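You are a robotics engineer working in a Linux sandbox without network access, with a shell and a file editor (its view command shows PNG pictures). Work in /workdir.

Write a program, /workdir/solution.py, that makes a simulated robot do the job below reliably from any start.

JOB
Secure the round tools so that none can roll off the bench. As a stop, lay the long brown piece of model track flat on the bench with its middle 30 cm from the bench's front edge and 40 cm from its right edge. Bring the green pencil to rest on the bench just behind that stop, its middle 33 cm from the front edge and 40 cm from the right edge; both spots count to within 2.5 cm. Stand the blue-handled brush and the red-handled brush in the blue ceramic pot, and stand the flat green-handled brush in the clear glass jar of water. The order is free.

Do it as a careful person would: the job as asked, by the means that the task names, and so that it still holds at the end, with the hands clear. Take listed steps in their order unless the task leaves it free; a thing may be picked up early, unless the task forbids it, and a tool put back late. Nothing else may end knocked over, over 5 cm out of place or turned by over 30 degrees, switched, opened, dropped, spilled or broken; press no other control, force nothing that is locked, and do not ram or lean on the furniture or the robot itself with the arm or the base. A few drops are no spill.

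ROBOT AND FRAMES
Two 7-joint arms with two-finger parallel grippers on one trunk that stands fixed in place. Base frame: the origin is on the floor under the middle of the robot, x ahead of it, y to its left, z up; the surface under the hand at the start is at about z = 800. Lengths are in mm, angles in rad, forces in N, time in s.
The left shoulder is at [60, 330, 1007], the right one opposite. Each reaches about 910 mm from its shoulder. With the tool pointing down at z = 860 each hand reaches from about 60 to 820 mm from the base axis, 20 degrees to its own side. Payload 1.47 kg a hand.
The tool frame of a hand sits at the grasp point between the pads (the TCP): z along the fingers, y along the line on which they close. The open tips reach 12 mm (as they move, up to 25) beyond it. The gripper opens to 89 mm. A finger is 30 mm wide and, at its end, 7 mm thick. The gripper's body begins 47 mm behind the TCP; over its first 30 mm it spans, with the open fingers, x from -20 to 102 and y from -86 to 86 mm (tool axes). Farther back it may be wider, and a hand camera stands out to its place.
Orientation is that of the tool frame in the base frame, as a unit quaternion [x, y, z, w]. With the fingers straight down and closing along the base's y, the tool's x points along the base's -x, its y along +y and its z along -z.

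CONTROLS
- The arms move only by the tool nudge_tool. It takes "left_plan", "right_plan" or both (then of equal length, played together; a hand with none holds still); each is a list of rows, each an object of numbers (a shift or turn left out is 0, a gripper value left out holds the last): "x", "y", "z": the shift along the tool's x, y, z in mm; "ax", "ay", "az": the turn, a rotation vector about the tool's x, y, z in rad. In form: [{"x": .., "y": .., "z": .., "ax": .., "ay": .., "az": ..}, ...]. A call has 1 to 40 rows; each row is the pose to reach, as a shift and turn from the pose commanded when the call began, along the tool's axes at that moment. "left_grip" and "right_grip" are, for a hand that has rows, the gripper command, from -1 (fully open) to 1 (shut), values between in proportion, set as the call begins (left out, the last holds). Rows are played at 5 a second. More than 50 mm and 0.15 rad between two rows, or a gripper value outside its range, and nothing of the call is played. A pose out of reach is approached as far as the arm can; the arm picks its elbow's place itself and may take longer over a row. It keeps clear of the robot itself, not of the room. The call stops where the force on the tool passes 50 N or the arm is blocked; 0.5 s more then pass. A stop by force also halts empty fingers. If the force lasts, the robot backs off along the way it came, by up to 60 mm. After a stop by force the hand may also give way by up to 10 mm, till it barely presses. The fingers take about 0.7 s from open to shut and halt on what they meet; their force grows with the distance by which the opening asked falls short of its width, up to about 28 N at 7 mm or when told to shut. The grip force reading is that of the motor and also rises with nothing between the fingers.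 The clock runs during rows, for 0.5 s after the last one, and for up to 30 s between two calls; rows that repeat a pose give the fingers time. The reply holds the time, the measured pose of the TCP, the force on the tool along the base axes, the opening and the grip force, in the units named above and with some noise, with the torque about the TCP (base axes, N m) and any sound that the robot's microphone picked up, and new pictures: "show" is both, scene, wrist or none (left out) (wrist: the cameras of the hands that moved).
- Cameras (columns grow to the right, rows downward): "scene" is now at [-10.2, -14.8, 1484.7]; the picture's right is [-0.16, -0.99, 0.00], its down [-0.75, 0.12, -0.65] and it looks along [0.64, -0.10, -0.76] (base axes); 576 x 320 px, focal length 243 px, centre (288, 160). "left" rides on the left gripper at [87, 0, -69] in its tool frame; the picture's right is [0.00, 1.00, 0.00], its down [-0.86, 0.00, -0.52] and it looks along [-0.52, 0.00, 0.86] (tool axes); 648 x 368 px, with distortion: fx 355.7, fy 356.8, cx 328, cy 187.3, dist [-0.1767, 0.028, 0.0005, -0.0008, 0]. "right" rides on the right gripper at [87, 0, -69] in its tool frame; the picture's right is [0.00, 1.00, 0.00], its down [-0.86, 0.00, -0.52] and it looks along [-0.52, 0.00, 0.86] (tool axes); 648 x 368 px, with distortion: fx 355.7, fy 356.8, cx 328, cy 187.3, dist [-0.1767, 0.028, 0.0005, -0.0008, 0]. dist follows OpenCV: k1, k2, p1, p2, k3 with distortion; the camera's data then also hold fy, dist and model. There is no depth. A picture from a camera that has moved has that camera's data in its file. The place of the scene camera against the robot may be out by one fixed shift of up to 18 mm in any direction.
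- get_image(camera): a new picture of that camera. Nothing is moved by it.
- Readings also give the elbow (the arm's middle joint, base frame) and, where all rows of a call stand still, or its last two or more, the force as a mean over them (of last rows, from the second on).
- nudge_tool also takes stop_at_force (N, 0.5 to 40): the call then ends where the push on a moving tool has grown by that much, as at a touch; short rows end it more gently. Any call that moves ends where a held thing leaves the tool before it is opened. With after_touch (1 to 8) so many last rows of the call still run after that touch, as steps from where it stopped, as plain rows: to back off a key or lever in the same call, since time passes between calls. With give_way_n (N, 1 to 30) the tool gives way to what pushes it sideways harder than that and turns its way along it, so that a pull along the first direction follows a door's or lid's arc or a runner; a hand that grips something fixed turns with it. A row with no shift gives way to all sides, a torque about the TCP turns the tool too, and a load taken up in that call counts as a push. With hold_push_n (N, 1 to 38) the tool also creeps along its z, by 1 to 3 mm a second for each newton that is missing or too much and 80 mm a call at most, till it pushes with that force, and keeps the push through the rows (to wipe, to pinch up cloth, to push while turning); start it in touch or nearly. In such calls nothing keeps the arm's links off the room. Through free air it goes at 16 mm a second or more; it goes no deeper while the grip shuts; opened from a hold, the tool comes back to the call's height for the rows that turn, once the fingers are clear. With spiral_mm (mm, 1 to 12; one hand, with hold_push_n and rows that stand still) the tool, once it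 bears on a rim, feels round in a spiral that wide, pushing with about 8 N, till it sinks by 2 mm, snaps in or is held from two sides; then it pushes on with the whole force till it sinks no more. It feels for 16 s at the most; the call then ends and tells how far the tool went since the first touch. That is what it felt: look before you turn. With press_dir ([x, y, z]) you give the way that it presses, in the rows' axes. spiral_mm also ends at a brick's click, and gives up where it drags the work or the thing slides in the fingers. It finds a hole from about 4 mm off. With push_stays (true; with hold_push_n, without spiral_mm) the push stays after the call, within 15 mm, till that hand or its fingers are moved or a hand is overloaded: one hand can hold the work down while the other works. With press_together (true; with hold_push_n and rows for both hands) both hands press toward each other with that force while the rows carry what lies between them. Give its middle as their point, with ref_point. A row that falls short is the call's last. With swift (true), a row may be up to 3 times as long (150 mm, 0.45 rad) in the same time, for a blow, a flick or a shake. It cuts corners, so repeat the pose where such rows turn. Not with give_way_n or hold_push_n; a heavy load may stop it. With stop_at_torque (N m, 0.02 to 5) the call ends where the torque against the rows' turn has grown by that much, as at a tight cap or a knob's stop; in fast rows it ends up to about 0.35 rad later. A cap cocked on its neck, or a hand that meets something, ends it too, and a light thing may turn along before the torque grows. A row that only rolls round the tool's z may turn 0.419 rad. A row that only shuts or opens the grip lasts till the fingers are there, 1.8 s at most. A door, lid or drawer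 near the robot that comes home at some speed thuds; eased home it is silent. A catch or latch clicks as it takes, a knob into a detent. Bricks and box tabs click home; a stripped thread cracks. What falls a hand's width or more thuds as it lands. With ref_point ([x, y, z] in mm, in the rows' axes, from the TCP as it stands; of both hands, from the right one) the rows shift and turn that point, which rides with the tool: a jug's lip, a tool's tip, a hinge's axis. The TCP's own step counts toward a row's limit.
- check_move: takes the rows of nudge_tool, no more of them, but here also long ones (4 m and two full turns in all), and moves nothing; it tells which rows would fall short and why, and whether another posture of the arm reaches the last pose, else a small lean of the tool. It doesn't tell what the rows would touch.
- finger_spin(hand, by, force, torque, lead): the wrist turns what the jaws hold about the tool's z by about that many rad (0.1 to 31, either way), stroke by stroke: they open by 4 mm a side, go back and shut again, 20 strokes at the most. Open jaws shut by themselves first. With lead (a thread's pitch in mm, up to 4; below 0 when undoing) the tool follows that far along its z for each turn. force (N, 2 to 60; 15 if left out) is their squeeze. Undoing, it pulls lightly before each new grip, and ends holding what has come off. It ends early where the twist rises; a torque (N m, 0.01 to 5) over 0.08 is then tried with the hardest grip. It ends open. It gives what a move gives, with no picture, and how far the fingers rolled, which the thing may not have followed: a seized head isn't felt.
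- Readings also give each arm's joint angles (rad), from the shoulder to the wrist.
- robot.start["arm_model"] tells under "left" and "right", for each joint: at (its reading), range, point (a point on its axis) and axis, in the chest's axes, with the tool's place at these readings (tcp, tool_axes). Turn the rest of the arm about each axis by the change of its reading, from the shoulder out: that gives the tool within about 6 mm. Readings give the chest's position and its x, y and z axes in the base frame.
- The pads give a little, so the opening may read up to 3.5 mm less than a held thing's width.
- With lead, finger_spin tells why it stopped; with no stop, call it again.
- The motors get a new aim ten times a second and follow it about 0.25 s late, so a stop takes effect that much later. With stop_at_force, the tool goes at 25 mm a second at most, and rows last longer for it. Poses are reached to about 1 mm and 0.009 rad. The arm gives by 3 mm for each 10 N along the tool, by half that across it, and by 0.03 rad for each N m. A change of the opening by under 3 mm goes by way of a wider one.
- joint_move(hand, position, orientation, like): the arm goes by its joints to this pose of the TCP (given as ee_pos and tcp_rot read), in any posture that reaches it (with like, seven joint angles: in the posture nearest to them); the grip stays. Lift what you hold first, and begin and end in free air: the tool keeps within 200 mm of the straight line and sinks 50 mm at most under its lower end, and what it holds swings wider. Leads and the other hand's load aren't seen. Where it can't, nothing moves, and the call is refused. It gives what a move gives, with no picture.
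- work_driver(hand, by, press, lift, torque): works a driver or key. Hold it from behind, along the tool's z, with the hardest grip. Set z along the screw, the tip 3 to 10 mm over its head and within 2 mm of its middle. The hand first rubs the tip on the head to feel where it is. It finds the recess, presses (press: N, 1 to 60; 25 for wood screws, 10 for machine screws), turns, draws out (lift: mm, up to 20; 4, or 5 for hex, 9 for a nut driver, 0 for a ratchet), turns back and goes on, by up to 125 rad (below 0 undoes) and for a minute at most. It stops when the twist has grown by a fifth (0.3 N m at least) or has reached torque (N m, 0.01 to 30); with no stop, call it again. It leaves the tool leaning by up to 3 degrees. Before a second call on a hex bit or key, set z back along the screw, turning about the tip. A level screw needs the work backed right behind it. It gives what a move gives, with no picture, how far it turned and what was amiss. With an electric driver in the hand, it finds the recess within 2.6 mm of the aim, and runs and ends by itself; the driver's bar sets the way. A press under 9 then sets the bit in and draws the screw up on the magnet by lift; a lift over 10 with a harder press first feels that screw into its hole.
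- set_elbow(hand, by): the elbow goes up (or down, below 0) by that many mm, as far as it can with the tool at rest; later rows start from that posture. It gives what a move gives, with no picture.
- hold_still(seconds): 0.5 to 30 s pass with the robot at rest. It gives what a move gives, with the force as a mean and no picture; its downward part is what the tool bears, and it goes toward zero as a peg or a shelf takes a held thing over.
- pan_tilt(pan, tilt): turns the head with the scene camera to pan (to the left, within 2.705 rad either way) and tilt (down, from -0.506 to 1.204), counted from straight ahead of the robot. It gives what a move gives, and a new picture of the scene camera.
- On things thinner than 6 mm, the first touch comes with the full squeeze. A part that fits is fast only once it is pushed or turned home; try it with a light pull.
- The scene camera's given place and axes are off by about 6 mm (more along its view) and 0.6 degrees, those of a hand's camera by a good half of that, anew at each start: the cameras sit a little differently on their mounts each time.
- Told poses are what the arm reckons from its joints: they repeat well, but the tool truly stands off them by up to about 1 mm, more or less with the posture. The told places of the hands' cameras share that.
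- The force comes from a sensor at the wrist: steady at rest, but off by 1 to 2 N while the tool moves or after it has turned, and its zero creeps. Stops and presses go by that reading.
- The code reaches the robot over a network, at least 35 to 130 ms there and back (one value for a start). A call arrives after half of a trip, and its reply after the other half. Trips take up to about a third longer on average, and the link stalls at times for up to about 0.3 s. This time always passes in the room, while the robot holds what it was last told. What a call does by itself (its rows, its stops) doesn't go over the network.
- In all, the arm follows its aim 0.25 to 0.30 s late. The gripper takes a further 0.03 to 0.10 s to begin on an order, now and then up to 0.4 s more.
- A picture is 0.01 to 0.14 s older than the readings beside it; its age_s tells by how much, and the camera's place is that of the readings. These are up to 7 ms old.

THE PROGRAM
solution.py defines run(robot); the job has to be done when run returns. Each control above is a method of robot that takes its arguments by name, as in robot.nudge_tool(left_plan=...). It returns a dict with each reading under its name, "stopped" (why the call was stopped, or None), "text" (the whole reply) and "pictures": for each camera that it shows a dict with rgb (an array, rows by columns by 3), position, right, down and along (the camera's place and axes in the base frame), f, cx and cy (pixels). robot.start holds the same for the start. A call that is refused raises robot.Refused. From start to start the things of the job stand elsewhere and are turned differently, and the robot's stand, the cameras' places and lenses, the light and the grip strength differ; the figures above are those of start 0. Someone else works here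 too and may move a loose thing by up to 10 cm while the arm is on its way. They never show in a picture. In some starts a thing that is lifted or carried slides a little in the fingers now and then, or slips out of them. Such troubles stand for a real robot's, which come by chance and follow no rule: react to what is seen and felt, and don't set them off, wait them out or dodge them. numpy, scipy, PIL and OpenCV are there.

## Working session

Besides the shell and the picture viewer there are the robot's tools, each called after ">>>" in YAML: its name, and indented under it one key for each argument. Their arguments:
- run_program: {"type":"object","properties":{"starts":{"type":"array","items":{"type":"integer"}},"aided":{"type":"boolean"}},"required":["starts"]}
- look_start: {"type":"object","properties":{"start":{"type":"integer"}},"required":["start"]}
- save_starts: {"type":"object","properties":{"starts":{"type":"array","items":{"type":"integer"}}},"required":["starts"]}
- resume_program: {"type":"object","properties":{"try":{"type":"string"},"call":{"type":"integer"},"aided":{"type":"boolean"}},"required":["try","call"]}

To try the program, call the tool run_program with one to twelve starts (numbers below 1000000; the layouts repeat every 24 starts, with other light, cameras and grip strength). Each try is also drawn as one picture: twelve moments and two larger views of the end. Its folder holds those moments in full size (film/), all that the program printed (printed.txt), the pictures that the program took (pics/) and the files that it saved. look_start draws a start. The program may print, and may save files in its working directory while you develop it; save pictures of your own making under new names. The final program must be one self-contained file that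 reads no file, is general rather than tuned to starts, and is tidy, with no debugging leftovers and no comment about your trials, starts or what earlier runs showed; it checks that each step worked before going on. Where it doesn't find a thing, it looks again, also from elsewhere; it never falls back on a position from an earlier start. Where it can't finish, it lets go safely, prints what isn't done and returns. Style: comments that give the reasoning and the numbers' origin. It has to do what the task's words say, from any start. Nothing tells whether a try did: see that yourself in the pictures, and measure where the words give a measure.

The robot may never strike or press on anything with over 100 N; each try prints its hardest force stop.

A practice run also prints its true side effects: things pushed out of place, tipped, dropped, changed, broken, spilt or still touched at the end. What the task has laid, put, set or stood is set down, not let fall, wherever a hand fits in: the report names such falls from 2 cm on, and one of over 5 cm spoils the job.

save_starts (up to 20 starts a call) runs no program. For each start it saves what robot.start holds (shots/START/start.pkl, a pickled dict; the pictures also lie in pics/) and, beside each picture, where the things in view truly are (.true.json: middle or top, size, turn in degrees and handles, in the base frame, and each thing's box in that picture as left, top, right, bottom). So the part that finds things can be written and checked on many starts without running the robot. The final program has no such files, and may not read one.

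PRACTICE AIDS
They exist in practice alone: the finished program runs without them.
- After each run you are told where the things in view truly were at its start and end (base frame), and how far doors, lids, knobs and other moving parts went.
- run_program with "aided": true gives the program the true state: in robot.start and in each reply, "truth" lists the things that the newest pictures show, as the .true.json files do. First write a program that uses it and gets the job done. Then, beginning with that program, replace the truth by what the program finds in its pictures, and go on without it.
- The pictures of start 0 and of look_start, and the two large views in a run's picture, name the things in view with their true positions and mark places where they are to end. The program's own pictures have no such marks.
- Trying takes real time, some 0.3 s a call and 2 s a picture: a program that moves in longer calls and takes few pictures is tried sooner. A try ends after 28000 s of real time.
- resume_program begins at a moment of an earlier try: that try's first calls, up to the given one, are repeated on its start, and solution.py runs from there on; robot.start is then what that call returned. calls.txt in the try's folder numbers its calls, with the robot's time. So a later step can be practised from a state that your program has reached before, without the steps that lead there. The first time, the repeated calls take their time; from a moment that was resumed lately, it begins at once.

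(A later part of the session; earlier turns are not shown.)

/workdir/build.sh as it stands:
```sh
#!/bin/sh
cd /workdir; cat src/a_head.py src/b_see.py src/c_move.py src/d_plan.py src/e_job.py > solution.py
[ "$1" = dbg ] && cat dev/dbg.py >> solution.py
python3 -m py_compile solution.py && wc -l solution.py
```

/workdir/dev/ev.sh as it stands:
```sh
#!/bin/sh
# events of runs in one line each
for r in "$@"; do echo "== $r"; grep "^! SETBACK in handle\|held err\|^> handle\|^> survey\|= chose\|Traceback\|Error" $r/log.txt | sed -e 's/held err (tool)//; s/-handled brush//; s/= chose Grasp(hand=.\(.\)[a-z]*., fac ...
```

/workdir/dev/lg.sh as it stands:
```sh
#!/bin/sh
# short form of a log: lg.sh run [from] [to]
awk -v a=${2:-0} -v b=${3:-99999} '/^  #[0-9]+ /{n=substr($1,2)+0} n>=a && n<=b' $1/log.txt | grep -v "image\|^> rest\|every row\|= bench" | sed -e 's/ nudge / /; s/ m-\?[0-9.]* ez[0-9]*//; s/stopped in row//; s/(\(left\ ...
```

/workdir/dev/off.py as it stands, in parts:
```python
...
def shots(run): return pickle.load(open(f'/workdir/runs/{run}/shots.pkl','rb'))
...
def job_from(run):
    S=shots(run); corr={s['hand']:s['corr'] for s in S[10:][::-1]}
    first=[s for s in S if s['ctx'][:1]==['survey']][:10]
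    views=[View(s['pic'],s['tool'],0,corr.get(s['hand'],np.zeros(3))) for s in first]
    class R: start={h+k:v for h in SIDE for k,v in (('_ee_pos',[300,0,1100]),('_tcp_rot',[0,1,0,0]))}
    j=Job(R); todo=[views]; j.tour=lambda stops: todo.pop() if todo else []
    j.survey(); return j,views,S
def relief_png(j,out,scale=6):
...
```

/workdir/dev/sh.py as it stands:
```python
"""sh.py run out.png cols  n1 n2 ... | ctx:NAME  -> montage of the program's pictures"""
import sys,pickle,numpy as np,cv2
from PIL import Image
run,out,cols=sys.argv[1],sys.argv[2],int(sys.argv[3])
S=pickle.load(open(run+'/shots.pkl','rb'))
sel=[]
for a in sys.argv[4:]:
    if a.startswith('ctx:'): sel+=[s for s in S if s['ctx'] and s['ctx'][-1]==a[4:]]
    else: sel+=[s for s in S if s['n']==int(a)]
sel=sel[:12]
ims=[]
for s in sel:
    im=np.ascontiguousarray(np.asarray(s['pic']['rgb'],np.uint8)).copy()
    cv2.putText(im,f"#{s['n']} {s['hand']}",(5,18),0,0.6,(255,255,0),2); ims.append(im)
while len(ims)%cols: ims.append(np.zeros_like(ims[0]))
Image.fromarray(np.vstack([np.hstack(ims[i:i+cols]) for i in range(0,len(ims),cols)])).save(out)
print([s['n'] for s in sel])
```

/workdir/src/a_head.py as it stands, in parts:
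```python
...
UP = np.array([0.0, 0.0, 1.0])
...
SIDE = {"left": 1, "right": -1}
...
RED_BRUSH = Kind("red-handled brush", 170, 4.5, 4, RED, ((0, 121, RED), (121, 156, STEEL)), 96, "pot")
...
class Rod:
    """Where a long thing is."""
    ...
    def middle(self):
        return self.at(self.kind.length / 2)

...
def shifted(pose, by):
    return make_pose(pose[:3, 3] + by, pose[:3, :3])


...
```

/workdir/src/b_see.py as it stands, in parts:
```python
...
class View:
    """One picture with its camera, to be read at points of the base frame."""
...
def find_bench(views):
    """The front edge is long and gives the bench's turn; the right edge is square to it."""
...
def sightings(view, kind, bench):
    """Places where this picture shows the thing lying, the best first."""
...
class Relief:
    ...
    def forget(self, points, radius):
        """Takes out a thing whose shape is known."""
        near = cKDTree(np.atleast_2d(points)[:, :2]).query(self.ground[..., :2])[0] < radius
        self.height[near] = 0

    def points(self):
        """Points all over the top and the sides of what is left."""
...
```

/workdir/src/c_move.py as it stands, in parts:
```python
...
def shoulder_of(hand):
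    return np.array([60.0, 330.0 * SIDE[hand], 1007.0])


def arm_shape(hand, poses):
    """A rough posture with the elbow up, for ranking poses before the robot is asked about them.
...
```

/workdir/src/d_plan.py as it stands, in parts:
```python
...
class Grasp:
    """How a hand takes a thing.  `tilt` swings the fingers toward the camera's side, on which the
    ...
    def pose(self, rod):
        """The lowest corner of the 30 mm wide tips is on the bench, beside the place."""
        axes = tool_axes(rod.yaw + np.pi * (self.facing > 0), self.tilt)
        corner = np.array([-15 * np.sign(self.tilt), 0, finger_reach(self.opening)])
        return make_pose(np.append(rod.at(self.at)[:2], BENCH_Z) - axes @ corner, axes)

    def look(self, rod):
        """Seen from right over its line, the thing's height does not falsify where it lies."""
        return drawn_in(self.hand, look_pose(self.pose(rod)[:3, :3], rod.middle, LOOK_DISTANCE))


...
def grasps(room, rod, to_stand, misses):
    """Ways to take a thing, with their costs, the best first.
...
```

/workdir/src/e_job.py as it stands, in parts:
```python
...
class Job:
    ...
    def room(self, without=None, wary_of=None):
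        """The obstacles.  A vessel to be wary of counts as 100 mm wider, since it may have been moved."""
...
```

```bash
cd /workdir; python - <<'E'
import sys; sys.path.insert(0,'/workdir/dev')
from off import *
for run in ('011_start10','011_start8','012_start4'):
    S=shots(run); corr={s['hand']:s['corr'] for s in S[10:][::-1]}
    n=next(i for i,s in enumerate(S) if s['ctx'][:1]!=['survey'])
    V=[View(s['pic'],s['tool'],0,corr[s['hand']]) for s in S[:n]]
    b=find_bench(V[:10]); print(run)
    for i,v in enumerate(V):
        for r in sightings(v,RED_BRUSH,b): print(' ',i,v.eye.round(),r.middle.round(),round(np.degrees(r.yaw)),round(r.score,2))
E
```

```text
011_start10
  6 [ 445.  121. 1160.] [703. -68. 804.] -85 0.76
  7 [ 456. -290. 1160.] [700.  -0. 804.] 97 0.69
  10 [ 519.  216. 1150.] [702. -67. 804.] -88 0.79
  11 [ 518. -171. 1150.] [702. -56. 804.] -87 0.77
  14 [ 370.  232. 1171.] [706. -71. 804.] -84 0.78
  15 [ 369. -184. 1172.] [701. -56. 804.] -85 0.73
011_start8
  6 [ 442.  120. 1160.] [709. -66. 804.] -84 0.77
  7 [ 456. -288. 1161.] [700.   1. 804.] 97 0.71
  10 [ 516.  217. 1148.] [705. -68. 804.] -88 0.79
  11 [ 518. -173. 1151.] [700. -56. 804.] -88 0.78
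  14 [ 367.  230. 1171.] [715. -72. 804.] -83 0.78
  15 [ 370. -186. 1173.] [703. -56. 804.] -85 0.75
012_start4
  1 [ 250. -302. 1175.] [ 709. -116.  804.] -81 0.65
  6 [ 441.  121. 1161.] [ 707. -119.  804.] -84 0.82
  7 [ 456. -294. 1162.] [ 703. -108.  804.] -86 0.71
```

```bash
cd /workdir; ./build.sh dbg; cat > dev/chk.py <<'E'
"""paste-free check is not possible without truth; this lists what a run folder holds"""
import sys,os
for r in sys.argv[1:]: print(r, os.listdir(r))
E
python dev/chk.py runs/012_start3; rm dev/chk.py; tail -3 runs/012_start3/printed.txt
```

```text
1447 solution.py
runs/012_start3 ['log.txt', 'film', 'calls.txt', 'solution.py', 'printed.txt', 'shots.pkl', 'pics', 'film.png']
All five things are in place.
```

>>> run_program:
  starts: [48,49,50,53,54,55]

```text
start 48: the program ran to its end; ended at 353 s after 183 calls; force stops 0; side effects: none; picture: runs/013_start48/film.png
truly, at the start (base frame, mm): long model track middle [367.0, -349.0, 802.0], turned -90.0 degrees; hobby bench middle [668.0, 547.0, 400.0], turned -90.0 degrees; pencil middle [292.0, -112.0, 804.0], turned -90.0 degrees; round paintbrush middle [223.0, -232.0, 804.0], turned 68.0 degrees; stick pot middle [339.0, 364.0, 833.0], turned 9.0 degrees; stubby paintbrush middle [700.0, -105.0, 812.0], turned -90.0 degrees; flat paintbrush middle [517.0, 258.0, 806.0], turned -128.0 degrees; rinse jar middle [693.0, 41.0, 842.0], turned 81.0 degrees; shaker cup middle [550.0, -370.0, 865.0], slid to -0.0 (shut 0.0, open 4.0); paint shaker middle [550.0, -370.0, 828.0], turned -90.0 degrees; mixing cup middle [665.0, 305.0, 823.0], turned -90.0 degrees
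truly, at the end (base frame, mm): long model track middle [492.0, -49.0, 802.0], turned 90.0 degrees; hobby bench middle [668.0, 547.0, 400.0], turned -90.0 degrees; pencil middle [522.0, -49.0, 804.0], turned -90.0 degrees; round paintbrush middle [309.0, 360.0, 878.0], turned -169.0 degrees; stick pot middle [339.0, 364.0, 833.0], turned 9.0 degrees; stubby paintbrush middle [340.0, 368.0, 888.0], turned 106.0 degrees; flat paintbrush middle [714.0, 49.0, 884.0], turned -164.0 degrees; rinse jar middle [693.0, 41.0, 842.0], turned 81.0 degrees; booth light switch middle [670.0, 688.0, 1181.0], turned to 24.0 degrees (shut -24.0, open 24.0)
truly, parts that move: shaker cup slides from 0 (shut) to 4 (open) mm: -0 at the start, -0 to -0 on the way, -0 at the end; second bench drawer unit drawer slides from 0 (shut) to 475 (open) mm: 0 at the start, 0 to 0 on the way, 0 at the end; dial turns from 0 (shut) to 355 (open) degrees: 0 at the start, 0 to 0 on the way, 0 at the end; booth light switch turns from -24 (shut) to 24 (open) degrees: 24 at the start, 24 to 24 on the way, 24 at the end
All five things are in place.

start 49: the program ran to its end; ended at 394 s after 195 calls; force stops 0; side effects: none; picture: runs/013_start49/film.png
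truly, at the start (base frame, mm): long model track middle [355.0, -200.0, 802.0], turned -90.0 degrees; hobby bench middle [668.0, 547.0, 400.0], turned -90.0 degrees; pencil middle [596.0, 48.0, 804.0], turned -90.0 degrees; round paintbrush middle [421.0, 9.0, 804.0], turned -81.0 degrees; stick pot middle [420.0, 232.0, 833.0], turned -167.0 degrees; stubby paintbrush middle [700.0, -105.0, 812.0], turned -90.0 degrees; flat paintbrush middle [634.0, 214.0, 806.0], turned 178.0 degrees; rinse jar middle [685.0, 116.0, 842.0], turned 124.0 degrees; shaker cup middle [550.0, -370.0, 865.0], slid to -0.0 (shut 0.0, open 4.0)
truly, at the end (base frame, mm): long model track middle [491.0, -51.0, 802.0], turned -90.0 degrees; hobby bench middle [668.0, 547.0, 400.0], turned -90.0 degrees; pencil middle [521.0, -43.0, 804.0], turned -90.0 degrees; round paintbrush middle [446.0, 249.0, 878.0], turned 33.0 degrees; stick pot middle [420.0, 232.0, 833.0], turned -167.0 degrees; stubby paintbrush middle [436.0, 254.0, 875.0], turned 41.0 degrees; flat paintbrush middle [683.0, 94.0, 884.0], turned 90.0 degrees; rinse jar middle [685.0, 116.0, 842.0], turned 124.0 degrees
truly, parts that move: shaker cup slides from 0 (shut) to 4 (open) mm: -0 at the start, -0 to -0 on the way, -0 at the end; dial turns from 0 (shut) to 355 (open) degrees: 0 at the start, 0 to 0 on the way, 0 at the end
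All five things are in place.

start 50: the program ran to its end; ended at 1002 s after 456 calls; force stops 0; side effects: none; picture: runs/013_start50/film.png
truly, at the start (base frame, mm): long model track middle [445.0, -144.0, 802.0], turned -90.0 degrees; hobby bench middle [718.0, 547.0, 400.0], turned -90.0 degrees; pencil middle [251.0, -88.0, 804.0], turned -90.0 degrees; round paintbrush middle [363.0, 22.0, 804.0], turned -35.0 degrees; stick pot middle [282.0, 337.0, 833.0], turned -60.0 degrees; stubby paintbrush middle [750.0, -105.0, 812.0], turned -90.0 degrees; flat paintbrush middle [711.0, 193.0, 806.0], turned -8.0 degrees; rinse jar middle [606.0, 98.0, 842.0], turned -67.0 degrees
truly, at the end (base frame, mm): long model track middle [540.0, -46.0, 802.0], turned -90.0 degrees; hobby bench middle [718.0, 547.0, 400.0], turned -90.0 degrees; pencil middle [569.0, -43.0, 804.0], turned 90.0 degrees; round paintbrush middle [278.0, 367.0, 878.0], turned 99.0 degrees; stick pot middle [282.0, 337.0, 833.0], turned -60.0 degrees; stubby paintbrush middle [750.0, -105.0, 812.0], turned -90.0 degrees; flat paintbrush middle [612.0, 77.0, 884.0], turned 105.0 degrees; rinse jar middle [606.0, 98.0, 842.0], turned -67.0 degrees
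truly, parts that move: shaker cup slides from 0 (shut) to 4 (open) mm: -0 at the start, -0 to -0 on the way, -0 at the end; second bench drawer unit drawer slides from 0 (shut) to 475 (open) mm: 0 at the start, 0 to 0 on the way, 0 at the end
The pencil: it is not between the fingers.
The red-handled brush: no grasp can be reached.
The red-handled brush: no grasp can be reached.
The red-handled brush: no grasp can be reached.
The red-handled brush: no grasp can be reached.
The red-handled brush: no grasp can be reached.
The red-handled brush: no grasp can be reached.
The red-handled brush: no grasp can be reached.
The red-handled brush: no grasp can be reached.
The red-handled brush: no grasp can be reached.
Not done: red-handled brush.

start 53: the program ran to its end; ended at 369 s after 196 calls; force stops 0; side effects: none; picture: runs/013_start53/film.png
truly, at the start (base frame, mm): long model track middle [356.0, -309.0, 802.0], turned -90.0 degrees; hobby bench middle [668.0, 497.0, 400.0], turned -90.0 degrees; pencil middle [262.0, -36.0, 804.0], turned -90.0 degrees; round paintbrush middle [285.0, -313.0, 804.0], turned -74.0 degrees; stick pot middle [256.0, 351.0, 833.0], turned -65.0 degrees; stubby paintbrush middle [700.0, -155.0, 812.0], turned -90.0 degrees; flat paintbrush middle [541.0, 126.0, 806.0], turned 177.0 degrees; rinse jar middle [682.0, 33.0, 842.0], turned -47.0 degrees; shaker cup middle [550.0, -420.0, 865.0], slid to -0.0 (shut 0.0, open 4.0)
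truly, at the end (base frame, mm): long model track middle [490.0, -102.0, 802.0], turned 90.0 degrees; hobby bench middle [668.0, 497.0, 400.0], turned -90.0 degrees; pencil middle [521.0, -102.0, 804.0], turned -89.0 degrees; round paintbrush middle [244.0, 379.0, 878.0], turned 117.0 degrees; stick pot middle [256.0, 351.0, 833.0], turned -65.0 degrees; stubby paintbrush middle [236.0, 370.0, 874.0], turned 126.0 degrees; flat paintbrush middle [703.0, 39.0, 884.0], turned -165.0 degrees; rinse jar middle [682.0, 33.0, 842.0], turned -47.0 degrees; shaker cup middle [550.0, -420.0, 865.0], slid to -0.0 (shut 0.0, open 4.0)
truly, parts that move: shaker cup slides from 0 (shut) to 4 (open) mm: -0 at the start, -0 to -0 on the way, -0 at the end; second bench drawer unit drawer slides from 0 (shut) to 475 (open) mm: 0 at the start, 0 to 0 on the way, 0 at the end; dial turns from 0 (shut) to 355 (open) degrees: 0 at the start, 0 to 0 on the way, 0 at the end
All five things are in place.

start 54: the program ran to its end; ended at 556 s after 263 calls; force stops 0; side effects: none; picture: runs/013_start54/film.png
truly, at the start (base frame, mm): long model track middle [357.0, -101.0, 802.0], turned -90.0 degrees; hobby bench middle [668.0, 547.0, 400.0], turned -90.0 degrees; pencil middle [273.0, -6.0, 804.0], turned -90.0 degrees; round paintbrush middle [246.0, -184.0, 804.0], turned -93.0 degrees; stick pot middle [318.0, 306.0, 833.0], turned -23.0 degrees; stubby paintbrush middle [700.0, -105.0, 812.0], turned -90.0 degrees; flat paintbrush middle [690.0, 235.0, 806.0], turned 13.0 degrees; rinse jar middle [736.0, 99.0, 842.0], turned -56.0 degrees; shaker cup middle [550.0, -370.0, 865.0], slid to -0.0 (shut 0.0, open 4.0); paint shaker middle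 [550.0, -370.0, 828.0], turned -90.0 degrees
truly, at the end (base frame, mm): long model track middle [490.0, -50.0, 802.0], turned 90.0 degrees; hobby bench middle [668.0, 547.0, 400.0], turned -90.0 degrees; pencil middle [521.0, -48.0, 804.0], turned 90.0 degrees; round paintbrush middle [306.0, 334.0, 878.0], turned 118.0 degrees; stick pot middle [318.0, 306.0, 833.0], turned -23.0 degrees; stubby paintbrush middle [295.0, 321.0, 876.0], turned 126.0 degrees; flat paintbrush middle [757.0, 106.0, 884.0], turned -165.0 degrees; rinse jar middle [736.0, 99.0, 842.0], turned -56.0 degrees
truly, parts that move: shaker cup slides from 0 (shut) to 4 (open) mm: -0 at the start, -0 to -0 on the way, -0 at the end; third bench drawer unit drawer slides from 0 (shut) to 475 (open) mm: 0 at the start, 0 to 0 on the way, 0 at the end; dial turns from 0 (shut) to 355 (open) degrees: 0 at the start, 0 to 0 on the way, 0 at the end
The green-handled brush: it is not seen standing in the jar.
The green-handled brush: no grasp can be reached.
The green-handled brush: no grasp can be reached.
The green-handled brush: no grasp can be reached.
All five things are in place.

start 55: the program ran to its end; ended at 767 s after 356 calls; force stops 0; side effects: none; picture: runs/013_start55/film.png
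truly, at the start (base frame, mm): long model track middle [374.0, -129.0, 802.0], turned -90.0 degrees; hobby bench middle [668.0, 547.0, 400.0], turned -90.0 degrees; pencil middle [435.0, -132.0, 804.0], turned -90.0 degrees; round paintbrush middle [605.0, -21.0, 804.0], turned 116.0 degrees; stick pot middle [221.0, 46.0, 833.0], turned -54.0 degrees; stubby paintbrush middle [700.0, -105.0, 812.0], turned -90.0 degrees; flat paintbrush middle [501.0, 216.0, 806.0], turned 126.0 degrees; rinse jar middle [713.0, 104.0, 842.0], turned -81.0 degrees; shaker cup middle [550.0, -370.0, 865.0], slid to -0.0 (shut 0.0, open 4.0); paint shaker middle [550.0, -370.0, 828.0], turned -90.0 degrees
truly, at the end (base frame, mm): long model track middle [488.0, -47.0, 802.0], turned -90.0 degrees; hobby bench middle [668.0, 547.0, 400.0], turned -90.0 degrees; pencil middle [517.0, -43.0, 804.0], turned 90.0 degrees; round paintbrush middle [193.0, 34.0, 878.0], turned -159.0 degrees; stick pot middle [221.0, 46.0, 833.0], turned -54.0 degrees; stubby paintbrush middle [191.0, 45.0, 877.0], turned -170.0 degrees; flat paintbrush middle [734.0, 111.0, 884.0], turned -165.0 degrees; rinse jar middle [713.0, 104.0, 842.0], turned -81.0 degrees
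truly, parts that move: shaker cup slides from 0 (shut) to 4 (open) mm: -0 at the start, -0 to -0 on the way, -0 at the end; second bench drawer unit drawer slides from 0 (shut) to 475 (open) mm: 0 at the start, 0 to 0 on the way, 0 at the end; dial turns from 0 (shut) to 355 (open) degrees: 0 at the start, 0 to 0 on the way, 0 at the end
The track: it is not between the fingers.
The green-handled brush: it is not seen standing in the jar.
The green-handled brush: no grasp can be reached.
The blue-handled brush: it is not seen standing in the pot.
The green-handled brush: no grasp can be reached.
The green-handled brush: no grasp can be reached.
All five things are in place.
```

```bash
cd /workdir; sh dev/ev.sh runs/013_start5[045]; grep -n "^= \(green\|jar\|pot\)\|^> handle\|^> survey\|SETBACK in handle" runs/013_start54/log.txt | cut -c1-140 | sed -n 1,200p | tail -42; python dev/sh.py runs/013_start55 /tmp/a.png 3 ctx:stand
```

```text
== runs/013_start50
 > survey 
 > track  G(r 1 0 87)
 > pencil  G(r 1 -0.3 86) !! it is not between the fingers > survey 
 > pencil  G(l -1 0 86)
 > green  G(l 1 0.5 112)
 > blue  G(r 1 0.65 98)
 > red  = chose None = chose None !! no grasp can be reached > survey 
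 > red  = chose None = chose None !! no grasp can be reached > survey 
 > red  = chose None = chose None !! no grasp can be reached > survey 
 > red  = chose None = chose None !! no grasp can be reached > survey 
 > red  = chose None = chose None !! no grasp can be reached > survey 
 > red  = chose None = chose None !! no grasp can be reached > survey 
 > red  = chose None = chose None !! no grasp can be reached > survey 
 > red  = chose None = chose None !! no grasp can be reached > survey 
 > red  = chose None = chose None !! no grasp can be reached > survey 
== runs/013_start54
 > survey 
 > track  G(r 1 0 87)
 > pencil  G(r 1 0 86)
 > green  G(l 1 0.65 112) !! it is not seen standing in the jar > survey 
 > green  = chose None = chose None !! no grasp can be reached > survey 
 > green  = chose None = chose None !! no grasp can be reached > survey 
 > blue  G(l 1 0.5 98)
 > red  G(r 1 0.3 89) G(r 1 0.5 89)
 > green  = chose None = chose None !! no grasp can be reached > survey 
== runs/013_start55
 > survey 
 > track  G(r 1 0 87) !! it is not between the fingers > survey 
 > track  G(l 1 0 87)
 > pencil  G(r 1 0 86)
 > green  G(l 1 0.65 112) !! it is not seen standing in the jar > survey 
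 > green  = chose None = chose None !! no grasp can be reached > survey 
 > blue  G(r 1 0.65 98) !! it is not seen standing in the pot > survey 
 > red  G(r 1 0.3 89) > survey 
 > green  = chose None = chose None !! no grasp can be reached > survey 
 > green  = chose None = chose None !! no grasp can be reached > survey 
28:= pot [317.1 305.4 800. ]
29:= jar [735.1 100.4 800. ]
31:> handle track 
70:= green-handled brush mid[688.8 232.8 806. ] yaw-167 pitch0 s0.93 
74:= pot [317.1 305.4 800. ]
75:= jar [735.1 100.4 800. ]
76:> handle pencil 
113:= green-handled brush mid[688.8 232.8 806. ] yaw-167 pitch0 s0.93 
118:= pot [317.1 305.4 800. ]
119:= jar [735.1 100.4 800. ]
120:> handle green-handled brush 
170:! SETBACK in handle it is not seen standing in the jar
172:> survey 
203:= green-handled brush mid[812.5 140.9 806. ] yaw23 pitch0 s0.80 
206:= pot [316.5 305.2 800. ]
207:= jar [737.7 100.6 800. ]
209:> handle green-handled brush 
220:! SETBACK in handle no grasp can be reached
222:> survey 
253:= green-handled brush mid[810.9 139.7 806. ] yaw23 pitch0 s0.77 
256:= pot [317.1 305.2 800. ]
257:= jar [737.3 100.8 800. ]
259:> handle green-handled brush 
270:! SETBACK in handle no grasp can be reached
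272:> survey 
303:= green-handled brush mid[811.1 140.5 806. ] yaw23 pitch0 s0.80 
306:= pot [317.1 305.8 800. ]
307:= jar [737.8  99.9 800. ]
309:> handle blue-handled brush 
362:= green-handled brush mid[811.1 140.5 806. ] yaw23 pitch0 s0.80 
365:= pot [318.1 307.8 800. ]
366:= jar [737.8  99.9 800. ]
367:> handle red-handled brush 
429:= green-handled brush mid[811.1 140.5 806. ] yaw23 pitch0 s0.80 
432:= pot [319.1 306.8 800. ]
433:= jar [737.8  99.9 800. ]
434:> handle green-handled brush 
443:! SETBACK in handle no grasp can be reached
445:> survey 
483:= green-handled brush mid[754.7 108.6 874.7] yaw9 pitch46 s0.71 STANDING
486:= pot [316.3 305.3 800. ]
487:= jar [736.4 100.5 800. ]
[113, 118, 120, 122, 191, 198, 200, 202, 252, 259, 261, 263]
```

View /tmp/a.png

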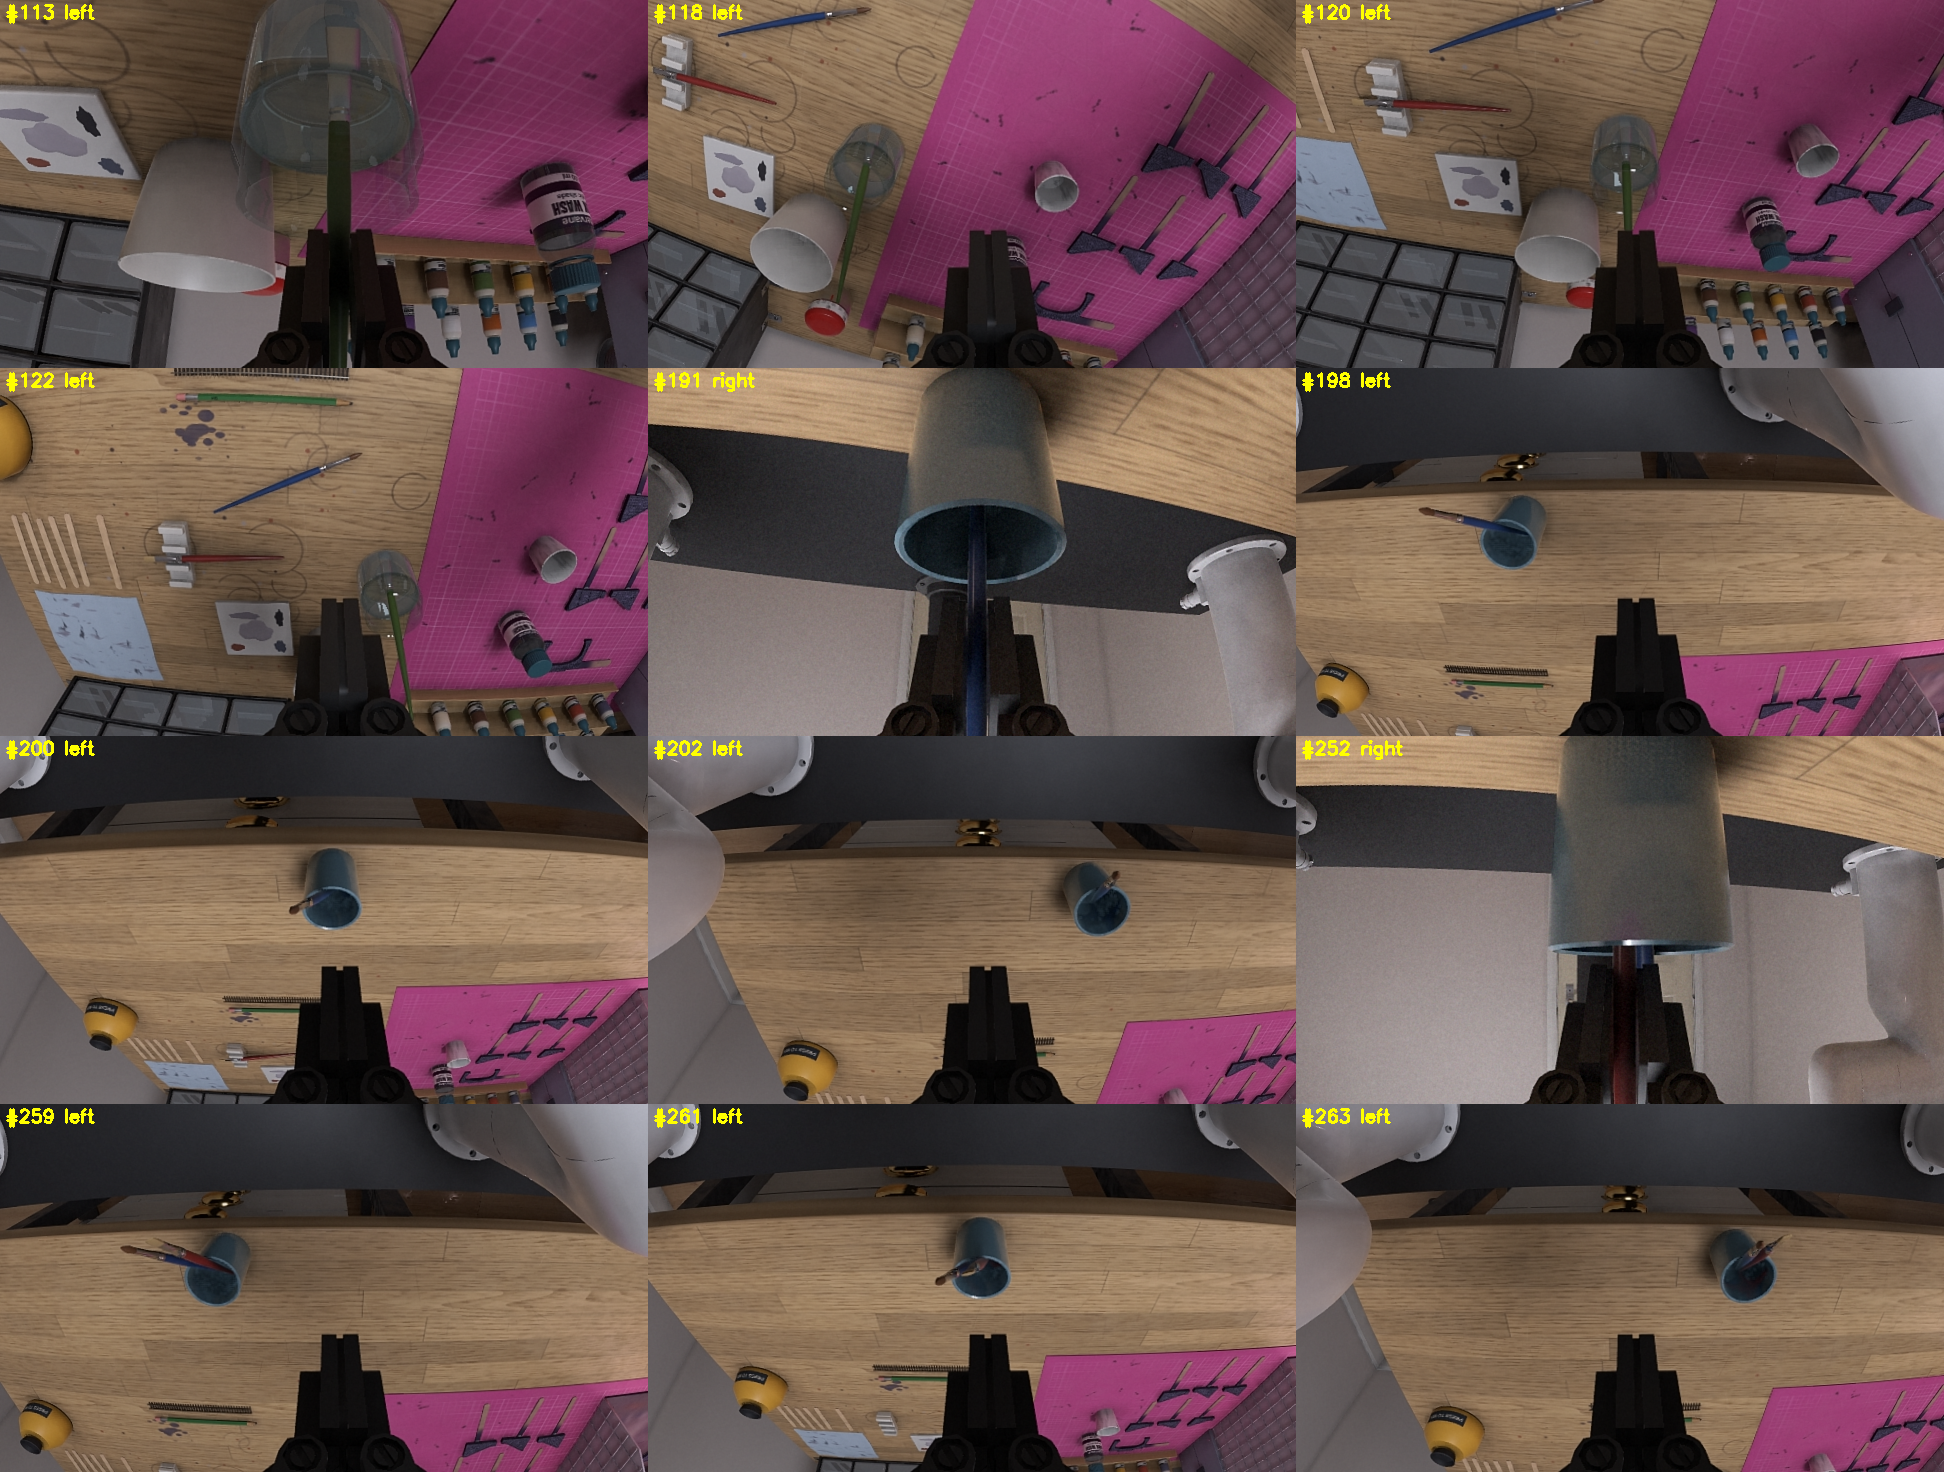

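```bash
cd /workdir; sh dev/lg.sh runs/013_start50 150 185 | cut -c1-220 | tail -30; grep -A22 "^> handle red" runs/010_start2/log.txt | cut -c1-200 | head -50; python - <<'E'
import sys; sys.path.insert(0,'/workdir/dev')
from off import *
j,v,S=job_from('013_start50'); relief_png(j,'/tmp/r.png',6)
rod=j.rods[RED_BRUSH]; print(rod.middle,np.degrees(rod.yaw)); room=j.room(RED_BRUSH)
for st in (True,False): print([(round(c,2),g) for c,g in grasps(room,rod,st,[])])
E
```

```text
= green mid[617.7  77.8 886. ] yaw-82 pitch57 s0.84 STANDING
= blue mid[278.6 368.1 881.2] yaw112 pitch59 s0.94 STANDING
= pot [284.8 337.2 800. ]
= jar [605.8  98.1 800. ]
> handle red 
  #158 left n33 t328.6 p[251.8, 609.5, 1132.2] w0.0 F[-0.1, 0.3, -0.5] q[-0.8 -0.4 -0.1  2.  -0.   1.6  0.1] 
  #159 joint left n0 t329.5 p[249.9, 610.2, 1129.7] w0.0 F[0.2, 0.2, -0.5] q[-0.8 -0.4 -0.1  2.  -0.1  1.6  0.1] 
> choose red {'direct': True}
= chose None
> choose red {'direct': False}
  #160 check ['right_plan'] right hand would fall short: row 28 (row 28: the arm is stretched; short by 10.0 mm and 0.0 rad; another posture of the arm reaches the last pose)
  #161 check ['right_plan'] right hand would fall short: row 20, 21, 22, 23 (row 20: the arm is stretched; short by 25.0 mm and 0.035 rad; another posture of the arm reaches the last pose)
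= chose None
! SETBACK in handle no grasp can be reached
> free_hands 
> survey 
  #162 left n31 t337.2 p[486.5, 181.9, 1097.0] w0.0 F[0.0, 0.4, -0.3] q[ 0.3 -0.1  0.1  1.8  0.   1.5 -2.5] 
  #164 left n5 t339.0 p[472.7, 78.9, 1068.3] w0.0 F[-0.1, 0.7, -0.2] q[ 0.4 -0.1  0.2  2.  -0.2  1.1 -2.3] 
  #166 left n5 t340.7 p[521.6, -22.3, 1094.8] w0.0 F[-0.1, 0.5, 0.0] q[ 0.5  0.4  0.3  1.1 -0.1  1.6 -2.4] 
  #168 left n19 t345.4 p[138.8, 322.6, 1095.3] w0.0 F[-0.2, 0.1, -0.2] q[ 0.2 -1.3 -0.   2.5 -0.   2.  -1.9] 
  #170 left n7 t347.5 p[172.1, 263.0, 1067.1] w0.0 F[-0.3, 0.7, -0.3] q[ 0.4 -1.4  0.2  2.6  0.   1.8 -2.1] 
  #172 left n7 t349.7 p[211.1, 210.1, 1095.0] w0.0 F[0.1, 0.4, 0.0] q[ 0.5 -1.   0.1  2.4  0.1  1.7 -2.5] 
  #174 left n32 t357.1 p[300.1, 130.3, 1080.1] w0.0 F[-0.2, 0.4, 0.0] q[ 0.6 -0.3 -0.   2.   0.2  1.7 -2.6] 
  #174 right n32 t357.1 p[299.0, -329.8, 1080.1] w0.0 F[0.2, -1.1, -1.1] q[ 0.3 -0.6 -0.3  2.2  0.   1.8 -2.6] 
  #177 left n10 t360.0 p[299.0, 400.5, 1080.1] w0.0 F[-0.2, 0.1, -0.3] q[ 0.2 -0.6 -0.4  2.2 -0.   1.8 -2.5] 
  #177 right n10 t360.0 p[300.5, -59.2, 1080.6] w0.0 F[0.6, -1.5, -1.7] q[ 0.6 -0.2  0.1  1.9  0.2  1.7 -2.5] 
  #180 left n9 t362.8 p[520.9, 399.0, 1079.0] w0.0 F[-0.1, 0.5, -0.4] q[ 0.3  0.1 -0.5  1.6  0.1  1.6 -2.7] 
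  #180 right n9 t362.8 p[519.7, -61.2, 1079.1] w0.0 F[0.4, -1.2, -2.2] q[ 0.5  0.3  0.   1.3  0.1  1.7 -2.6] 
  #183 left n10 t365.7 p[519.4, 130.3, 1079.8] w0.0 F[0.2, 0.5, -0.4] q[ 0.5  0.2 -0.2  1.4  0.1  1.6 -2.7] 
  #183 right n10 t365.7 p[519.4, -329.9, 1080.4] w0.0 F[0.2, -0.4, -1.3] q[ 0.2  0.  -0.2  1.6  0.1  1.6 -2.6] 
> handle red-handled brush 
> rest left 
> rest right 
  #118 nudge right n2 t226.6 p[305.3, 189.2, 1059.7] w19.6 F[0.2, 0.1, 0.0] q[0.8 0.1 0.2 1.7 0.5 1.1 1.8] m1.9 ez1291 
  #119 nudge right n28 t232.8 p[250.9, -610.0, 1128.1] w19.6 F[-1.0, 0.3, 0.7] q[ 0.4 -0.9 -0.8  1.9 -0.6  1.8  0.7] m0.3 ez1224 
  #120 joint right n0 t235.0 p[250.2, -609.7, 1129.7] w19.6 F[-0.7, 0.6, 1.1] q[-0.8 -0.5 -0.1  2.  -0.1  1.6  0.1] m0.3 ez1293 
> choose red-handled brush {'direct': True}
= chose None
> choose red-handled brush {'direct': False}
  #121 check ['right_plan'] every row is in reach
  #122 check ['right_plan'] every row is in reach
= chose Grasp(hand='right', facing=1, tilt=0.3, at=60, opening=33.0)
> rest left 
> look_closely Grasp(hand='right', facing=1, tilt=0.3, at=60, opening=33.0) red-handled brush 
  #123 nudge right n28 t242.4 p[696.0, -145.6, 954.5] w32.8 F[-1.2, 2.1, 0.6] q[-0.   0.7  0.3  1.1  0.1  1.3 -1.5] m-1.4 ez1195 
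  #124 image right
= False red-handled brush mid[ 751.5 -111.6  804. ] yaw-88 pitch0 s0.77 ERR[ 1.5 -6.6 -8. ] true yaw-90.0 tilt7
> choose red-handled brush {'direct': True}
  #125 check ['right_plan'] every row is in reach
  #126 check ['right_plan'] every row is in reach
= chose Grasp(hand='right', facing=1, tilt=0.5, at=89, opening=33.0)
> rest left 
> look_closely Grasp(hand='right', facing=1, tilt=0.5, at=89, opening=33.0) red-handled brush 
[ 766.26 -121.56  804.  ] -81.81572536396342
[]
[]
```

View /tmp/r.png

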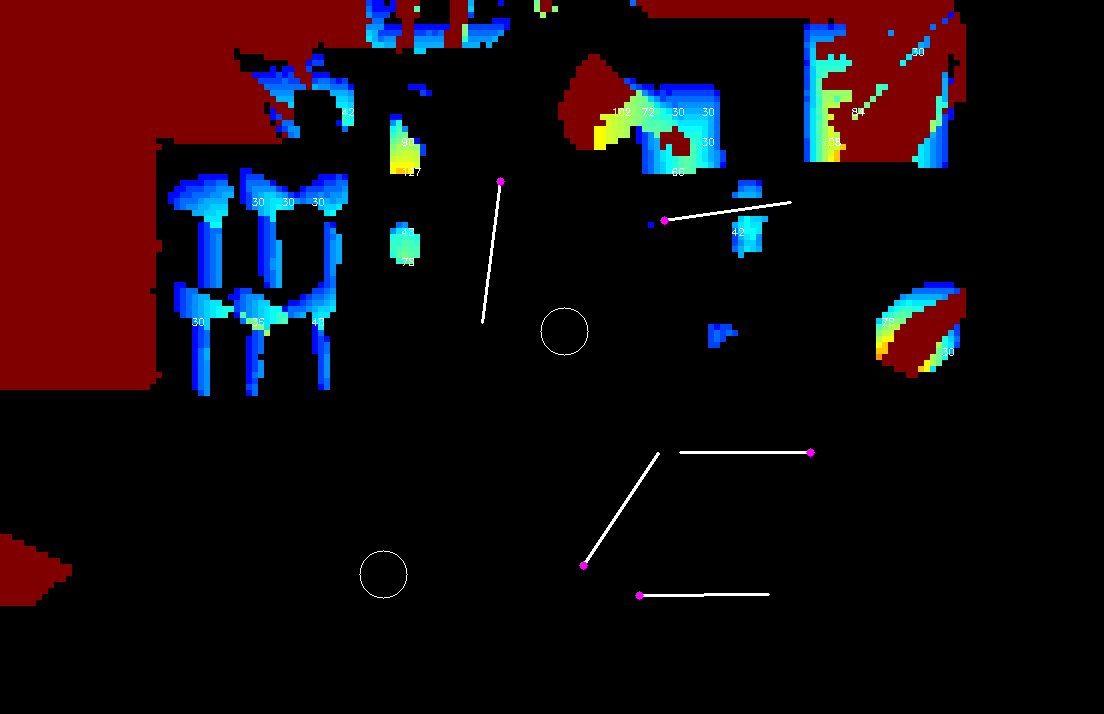

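```bash
cd /workdir; python - <<'E'
import sys; sys.path.insert(0,'/workdir/dev')
from off import *
for mid in ((750,-105),(750,-55),(750,-155),(700,-55)):
    rod=Rod(RED_BRUSH,np.array([mid[0],mid[1]+85,804.]),np.array([0,-1.,0]))
    print(mid)
    for hand in SIDE:
        for facing in (1,-1):
            o=[]
            for tilt in (-0.6,-0.3,0,0.3,0.5,0.65):
                g=Grasp(hand,facing,tilt,78,33.); P=np.array([shifted(g.pose(rod),l*UP) for l in (0,55)]+[g.look(rod)])
                e,roll,w,_=arm_shape(hand,P); o.append(f'{tilt}:'+'/'.join(f'{x:.0f}' for x in np.linalg.norm(w-shoulder_of(hand),axis=1)))
            print('  ',hand,facing,*o)
j,v,S=job_from('013_start50')
rod=Rod(RED_BRUSH,np.array([750,-105+85,804.]),np.array([0,-1.,0])); j.rods[RED_BRUSH]=rod; j.relief.forget(rod.points(),12.5); room=j.room(RED_BRUSH)
for st in (True,False): print([(round(float(c),2),g) for c,g in grasps(room,rod,st,[])])
E
grep "^= red" runs/013_start50/log.txt | sort | uniq -c
```

```text
(750, -105)
   left 1 -0.6:673/676/605 -0.3:705/711/608 0:739/746/646 0.3:777/784/712 0.5:810/815/757 0.65:834/838/790
   left -1 -0.6:826/831/819 -0.3:777/784/756 0:739/746/690 0.3:705/711/628 0.5:683/687/602 0.65:669/672/608
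   right 1 -0.6:713/719/683 -0.3:680/687/638 0:655/663/606 0.3:636/643/608 0.5:625/630/610 0.65:620/623/601
   right -1 -0.6:621/625/604 -0.3:636/643/608 0:655/663/609 0.3:680/687/611 0.5:702/708/640 0.65:719/724/662
(750, -55)
   left 1 -0.6:655/659/604 -0.3:684/690/601 0:714/721/624 0.3:749/756/684 0.5:779/785/726 0.65:802/806/757
   left -1 -0.6:794/799/784 -0.3:749/756/724 0:714/721/664 0.3:684/690/607 0.5:663/668/604 0.65:652/654/604
   right 1 -0.6:739/744/713 -0.3:701/708/662 0:673/680/614 0.3:649/656/610 0.5:635/640/607 0.65:628/631/604
   right -1 -0.6:630/633/603 -0.3:649/656/605 0:673/680/603 0.3:701/708/631 0.5:726/732/664 0.65:745/750/689
(750, -155)
   left 1 -0.6:695/697/609 -0.3:730/735/608 0:766/773/671 0.3:807/814/742 0.5:842/847/790 0.65:867/872/824
   left -1 -0.6:859/864/855 -0.3:807/814/788 0:766/773/719 0.3:730/735/651 0.5:705/709/612 0.65:690/692/606
   right 1 -0.6:690/696/655 -0.3:661/669/617 0:641/649/609 0.3:626/633/609 0.5:619/624/607 0.65:616/620/602
   right -1 -0.6:617/621/609 -0.3:626/633/606 0:641/649/608 0.3:661/669/603 0.5:680/686/619 0.65:695/700/638
(700, -55)
   left 1 -0.6:609/613/585 -0.3:638/645/603 0:671/678/601 0.3:708/715/645 0.5:739/746/689 0.65:763/768/721
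   left -1 -0.6:755/761/749 -0.3:708/715/687 0:671/678/624 0.3:638/645/602 0.5:617/622/606 0.65:606/609/604
   right 1 -0.6:697/703/675 -0.3:657/665/623 0:627/635/610 0.3:602/609/602 0.5:587/592/597 0.65:580/583/584
   right -1 -0.6:582/586/574 -0.3:602/609/595 0:627/635/606 0.3:657/665/609 0.5:684/690/626 0.65:704/709/651
[(1.21, Grasp(hand='right', facing=1, tilt=0.5, at=89, opening=33.0)), (1.55, Grasp(hand='right', facing=1, tilt=0.65, at=89, opening=33.0)), (1.75, Grasp(hand='right', facing=1, tilt=0.3, at=89, opening=33.0))]
[(1.8, Grasp(hand='right', facing=1, tilt=0.3, at=96, opening=33.0)), (1.8, Grasp(hand='right', facing=-1, tilt=-0.3, at=96, opening=33.0)), (1.98, Grasp(hand='right', facing=1, tilt=0.6, at=78, opening=33.0)), (1.98, Grasp(hand='right', facing=-1, tilt=-0.6, at=78, opening=33.0))]
      1 = red-handled brush mid[ 765.1 -121.7  804. ] yaw-83 pitch0 s0.80 
      1 = red-handled brush mid[ 765.5 -120.6  804. ] yaw-82 pitch0 s0.81 
      1 = red-handled brush mid[ 765.5 -122.   804. ] yaw-83 pitch0 s0.81 
      4 = red-handled brush mid[ 765.5 -122.5  804. ] yaw-83 pitch0 s0.82 
      1 = red-handled brush mid[ 765.7 -120.6  804. ] yaw-82 pitch0 s0.80 
      1 = red-handled brush mid[ 766.3 -121.4  804. ] yaw-83 pitch0 s0.81 
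      2 = red-handled brush mid[ 766.3 -121.6  804. ] yaw-82 pitch0 s0.82 
      1 = red-handled brush mid[ 766.5 -120.7  804. ] yaw-82 pitch0 s0.81 
      1 = red-handled brush mid[ 766.5 -121.9  804. ] yaw-83 pitch0 s0.81 
      1 = red-handled brush mid[ 766.7 -121.4  804. ] yaw-83 pitch0 s0.81 
      1 = red-handled brush mid[ 766.8 -121.   804. ] yaw-83 pitch0 s0.80 
```

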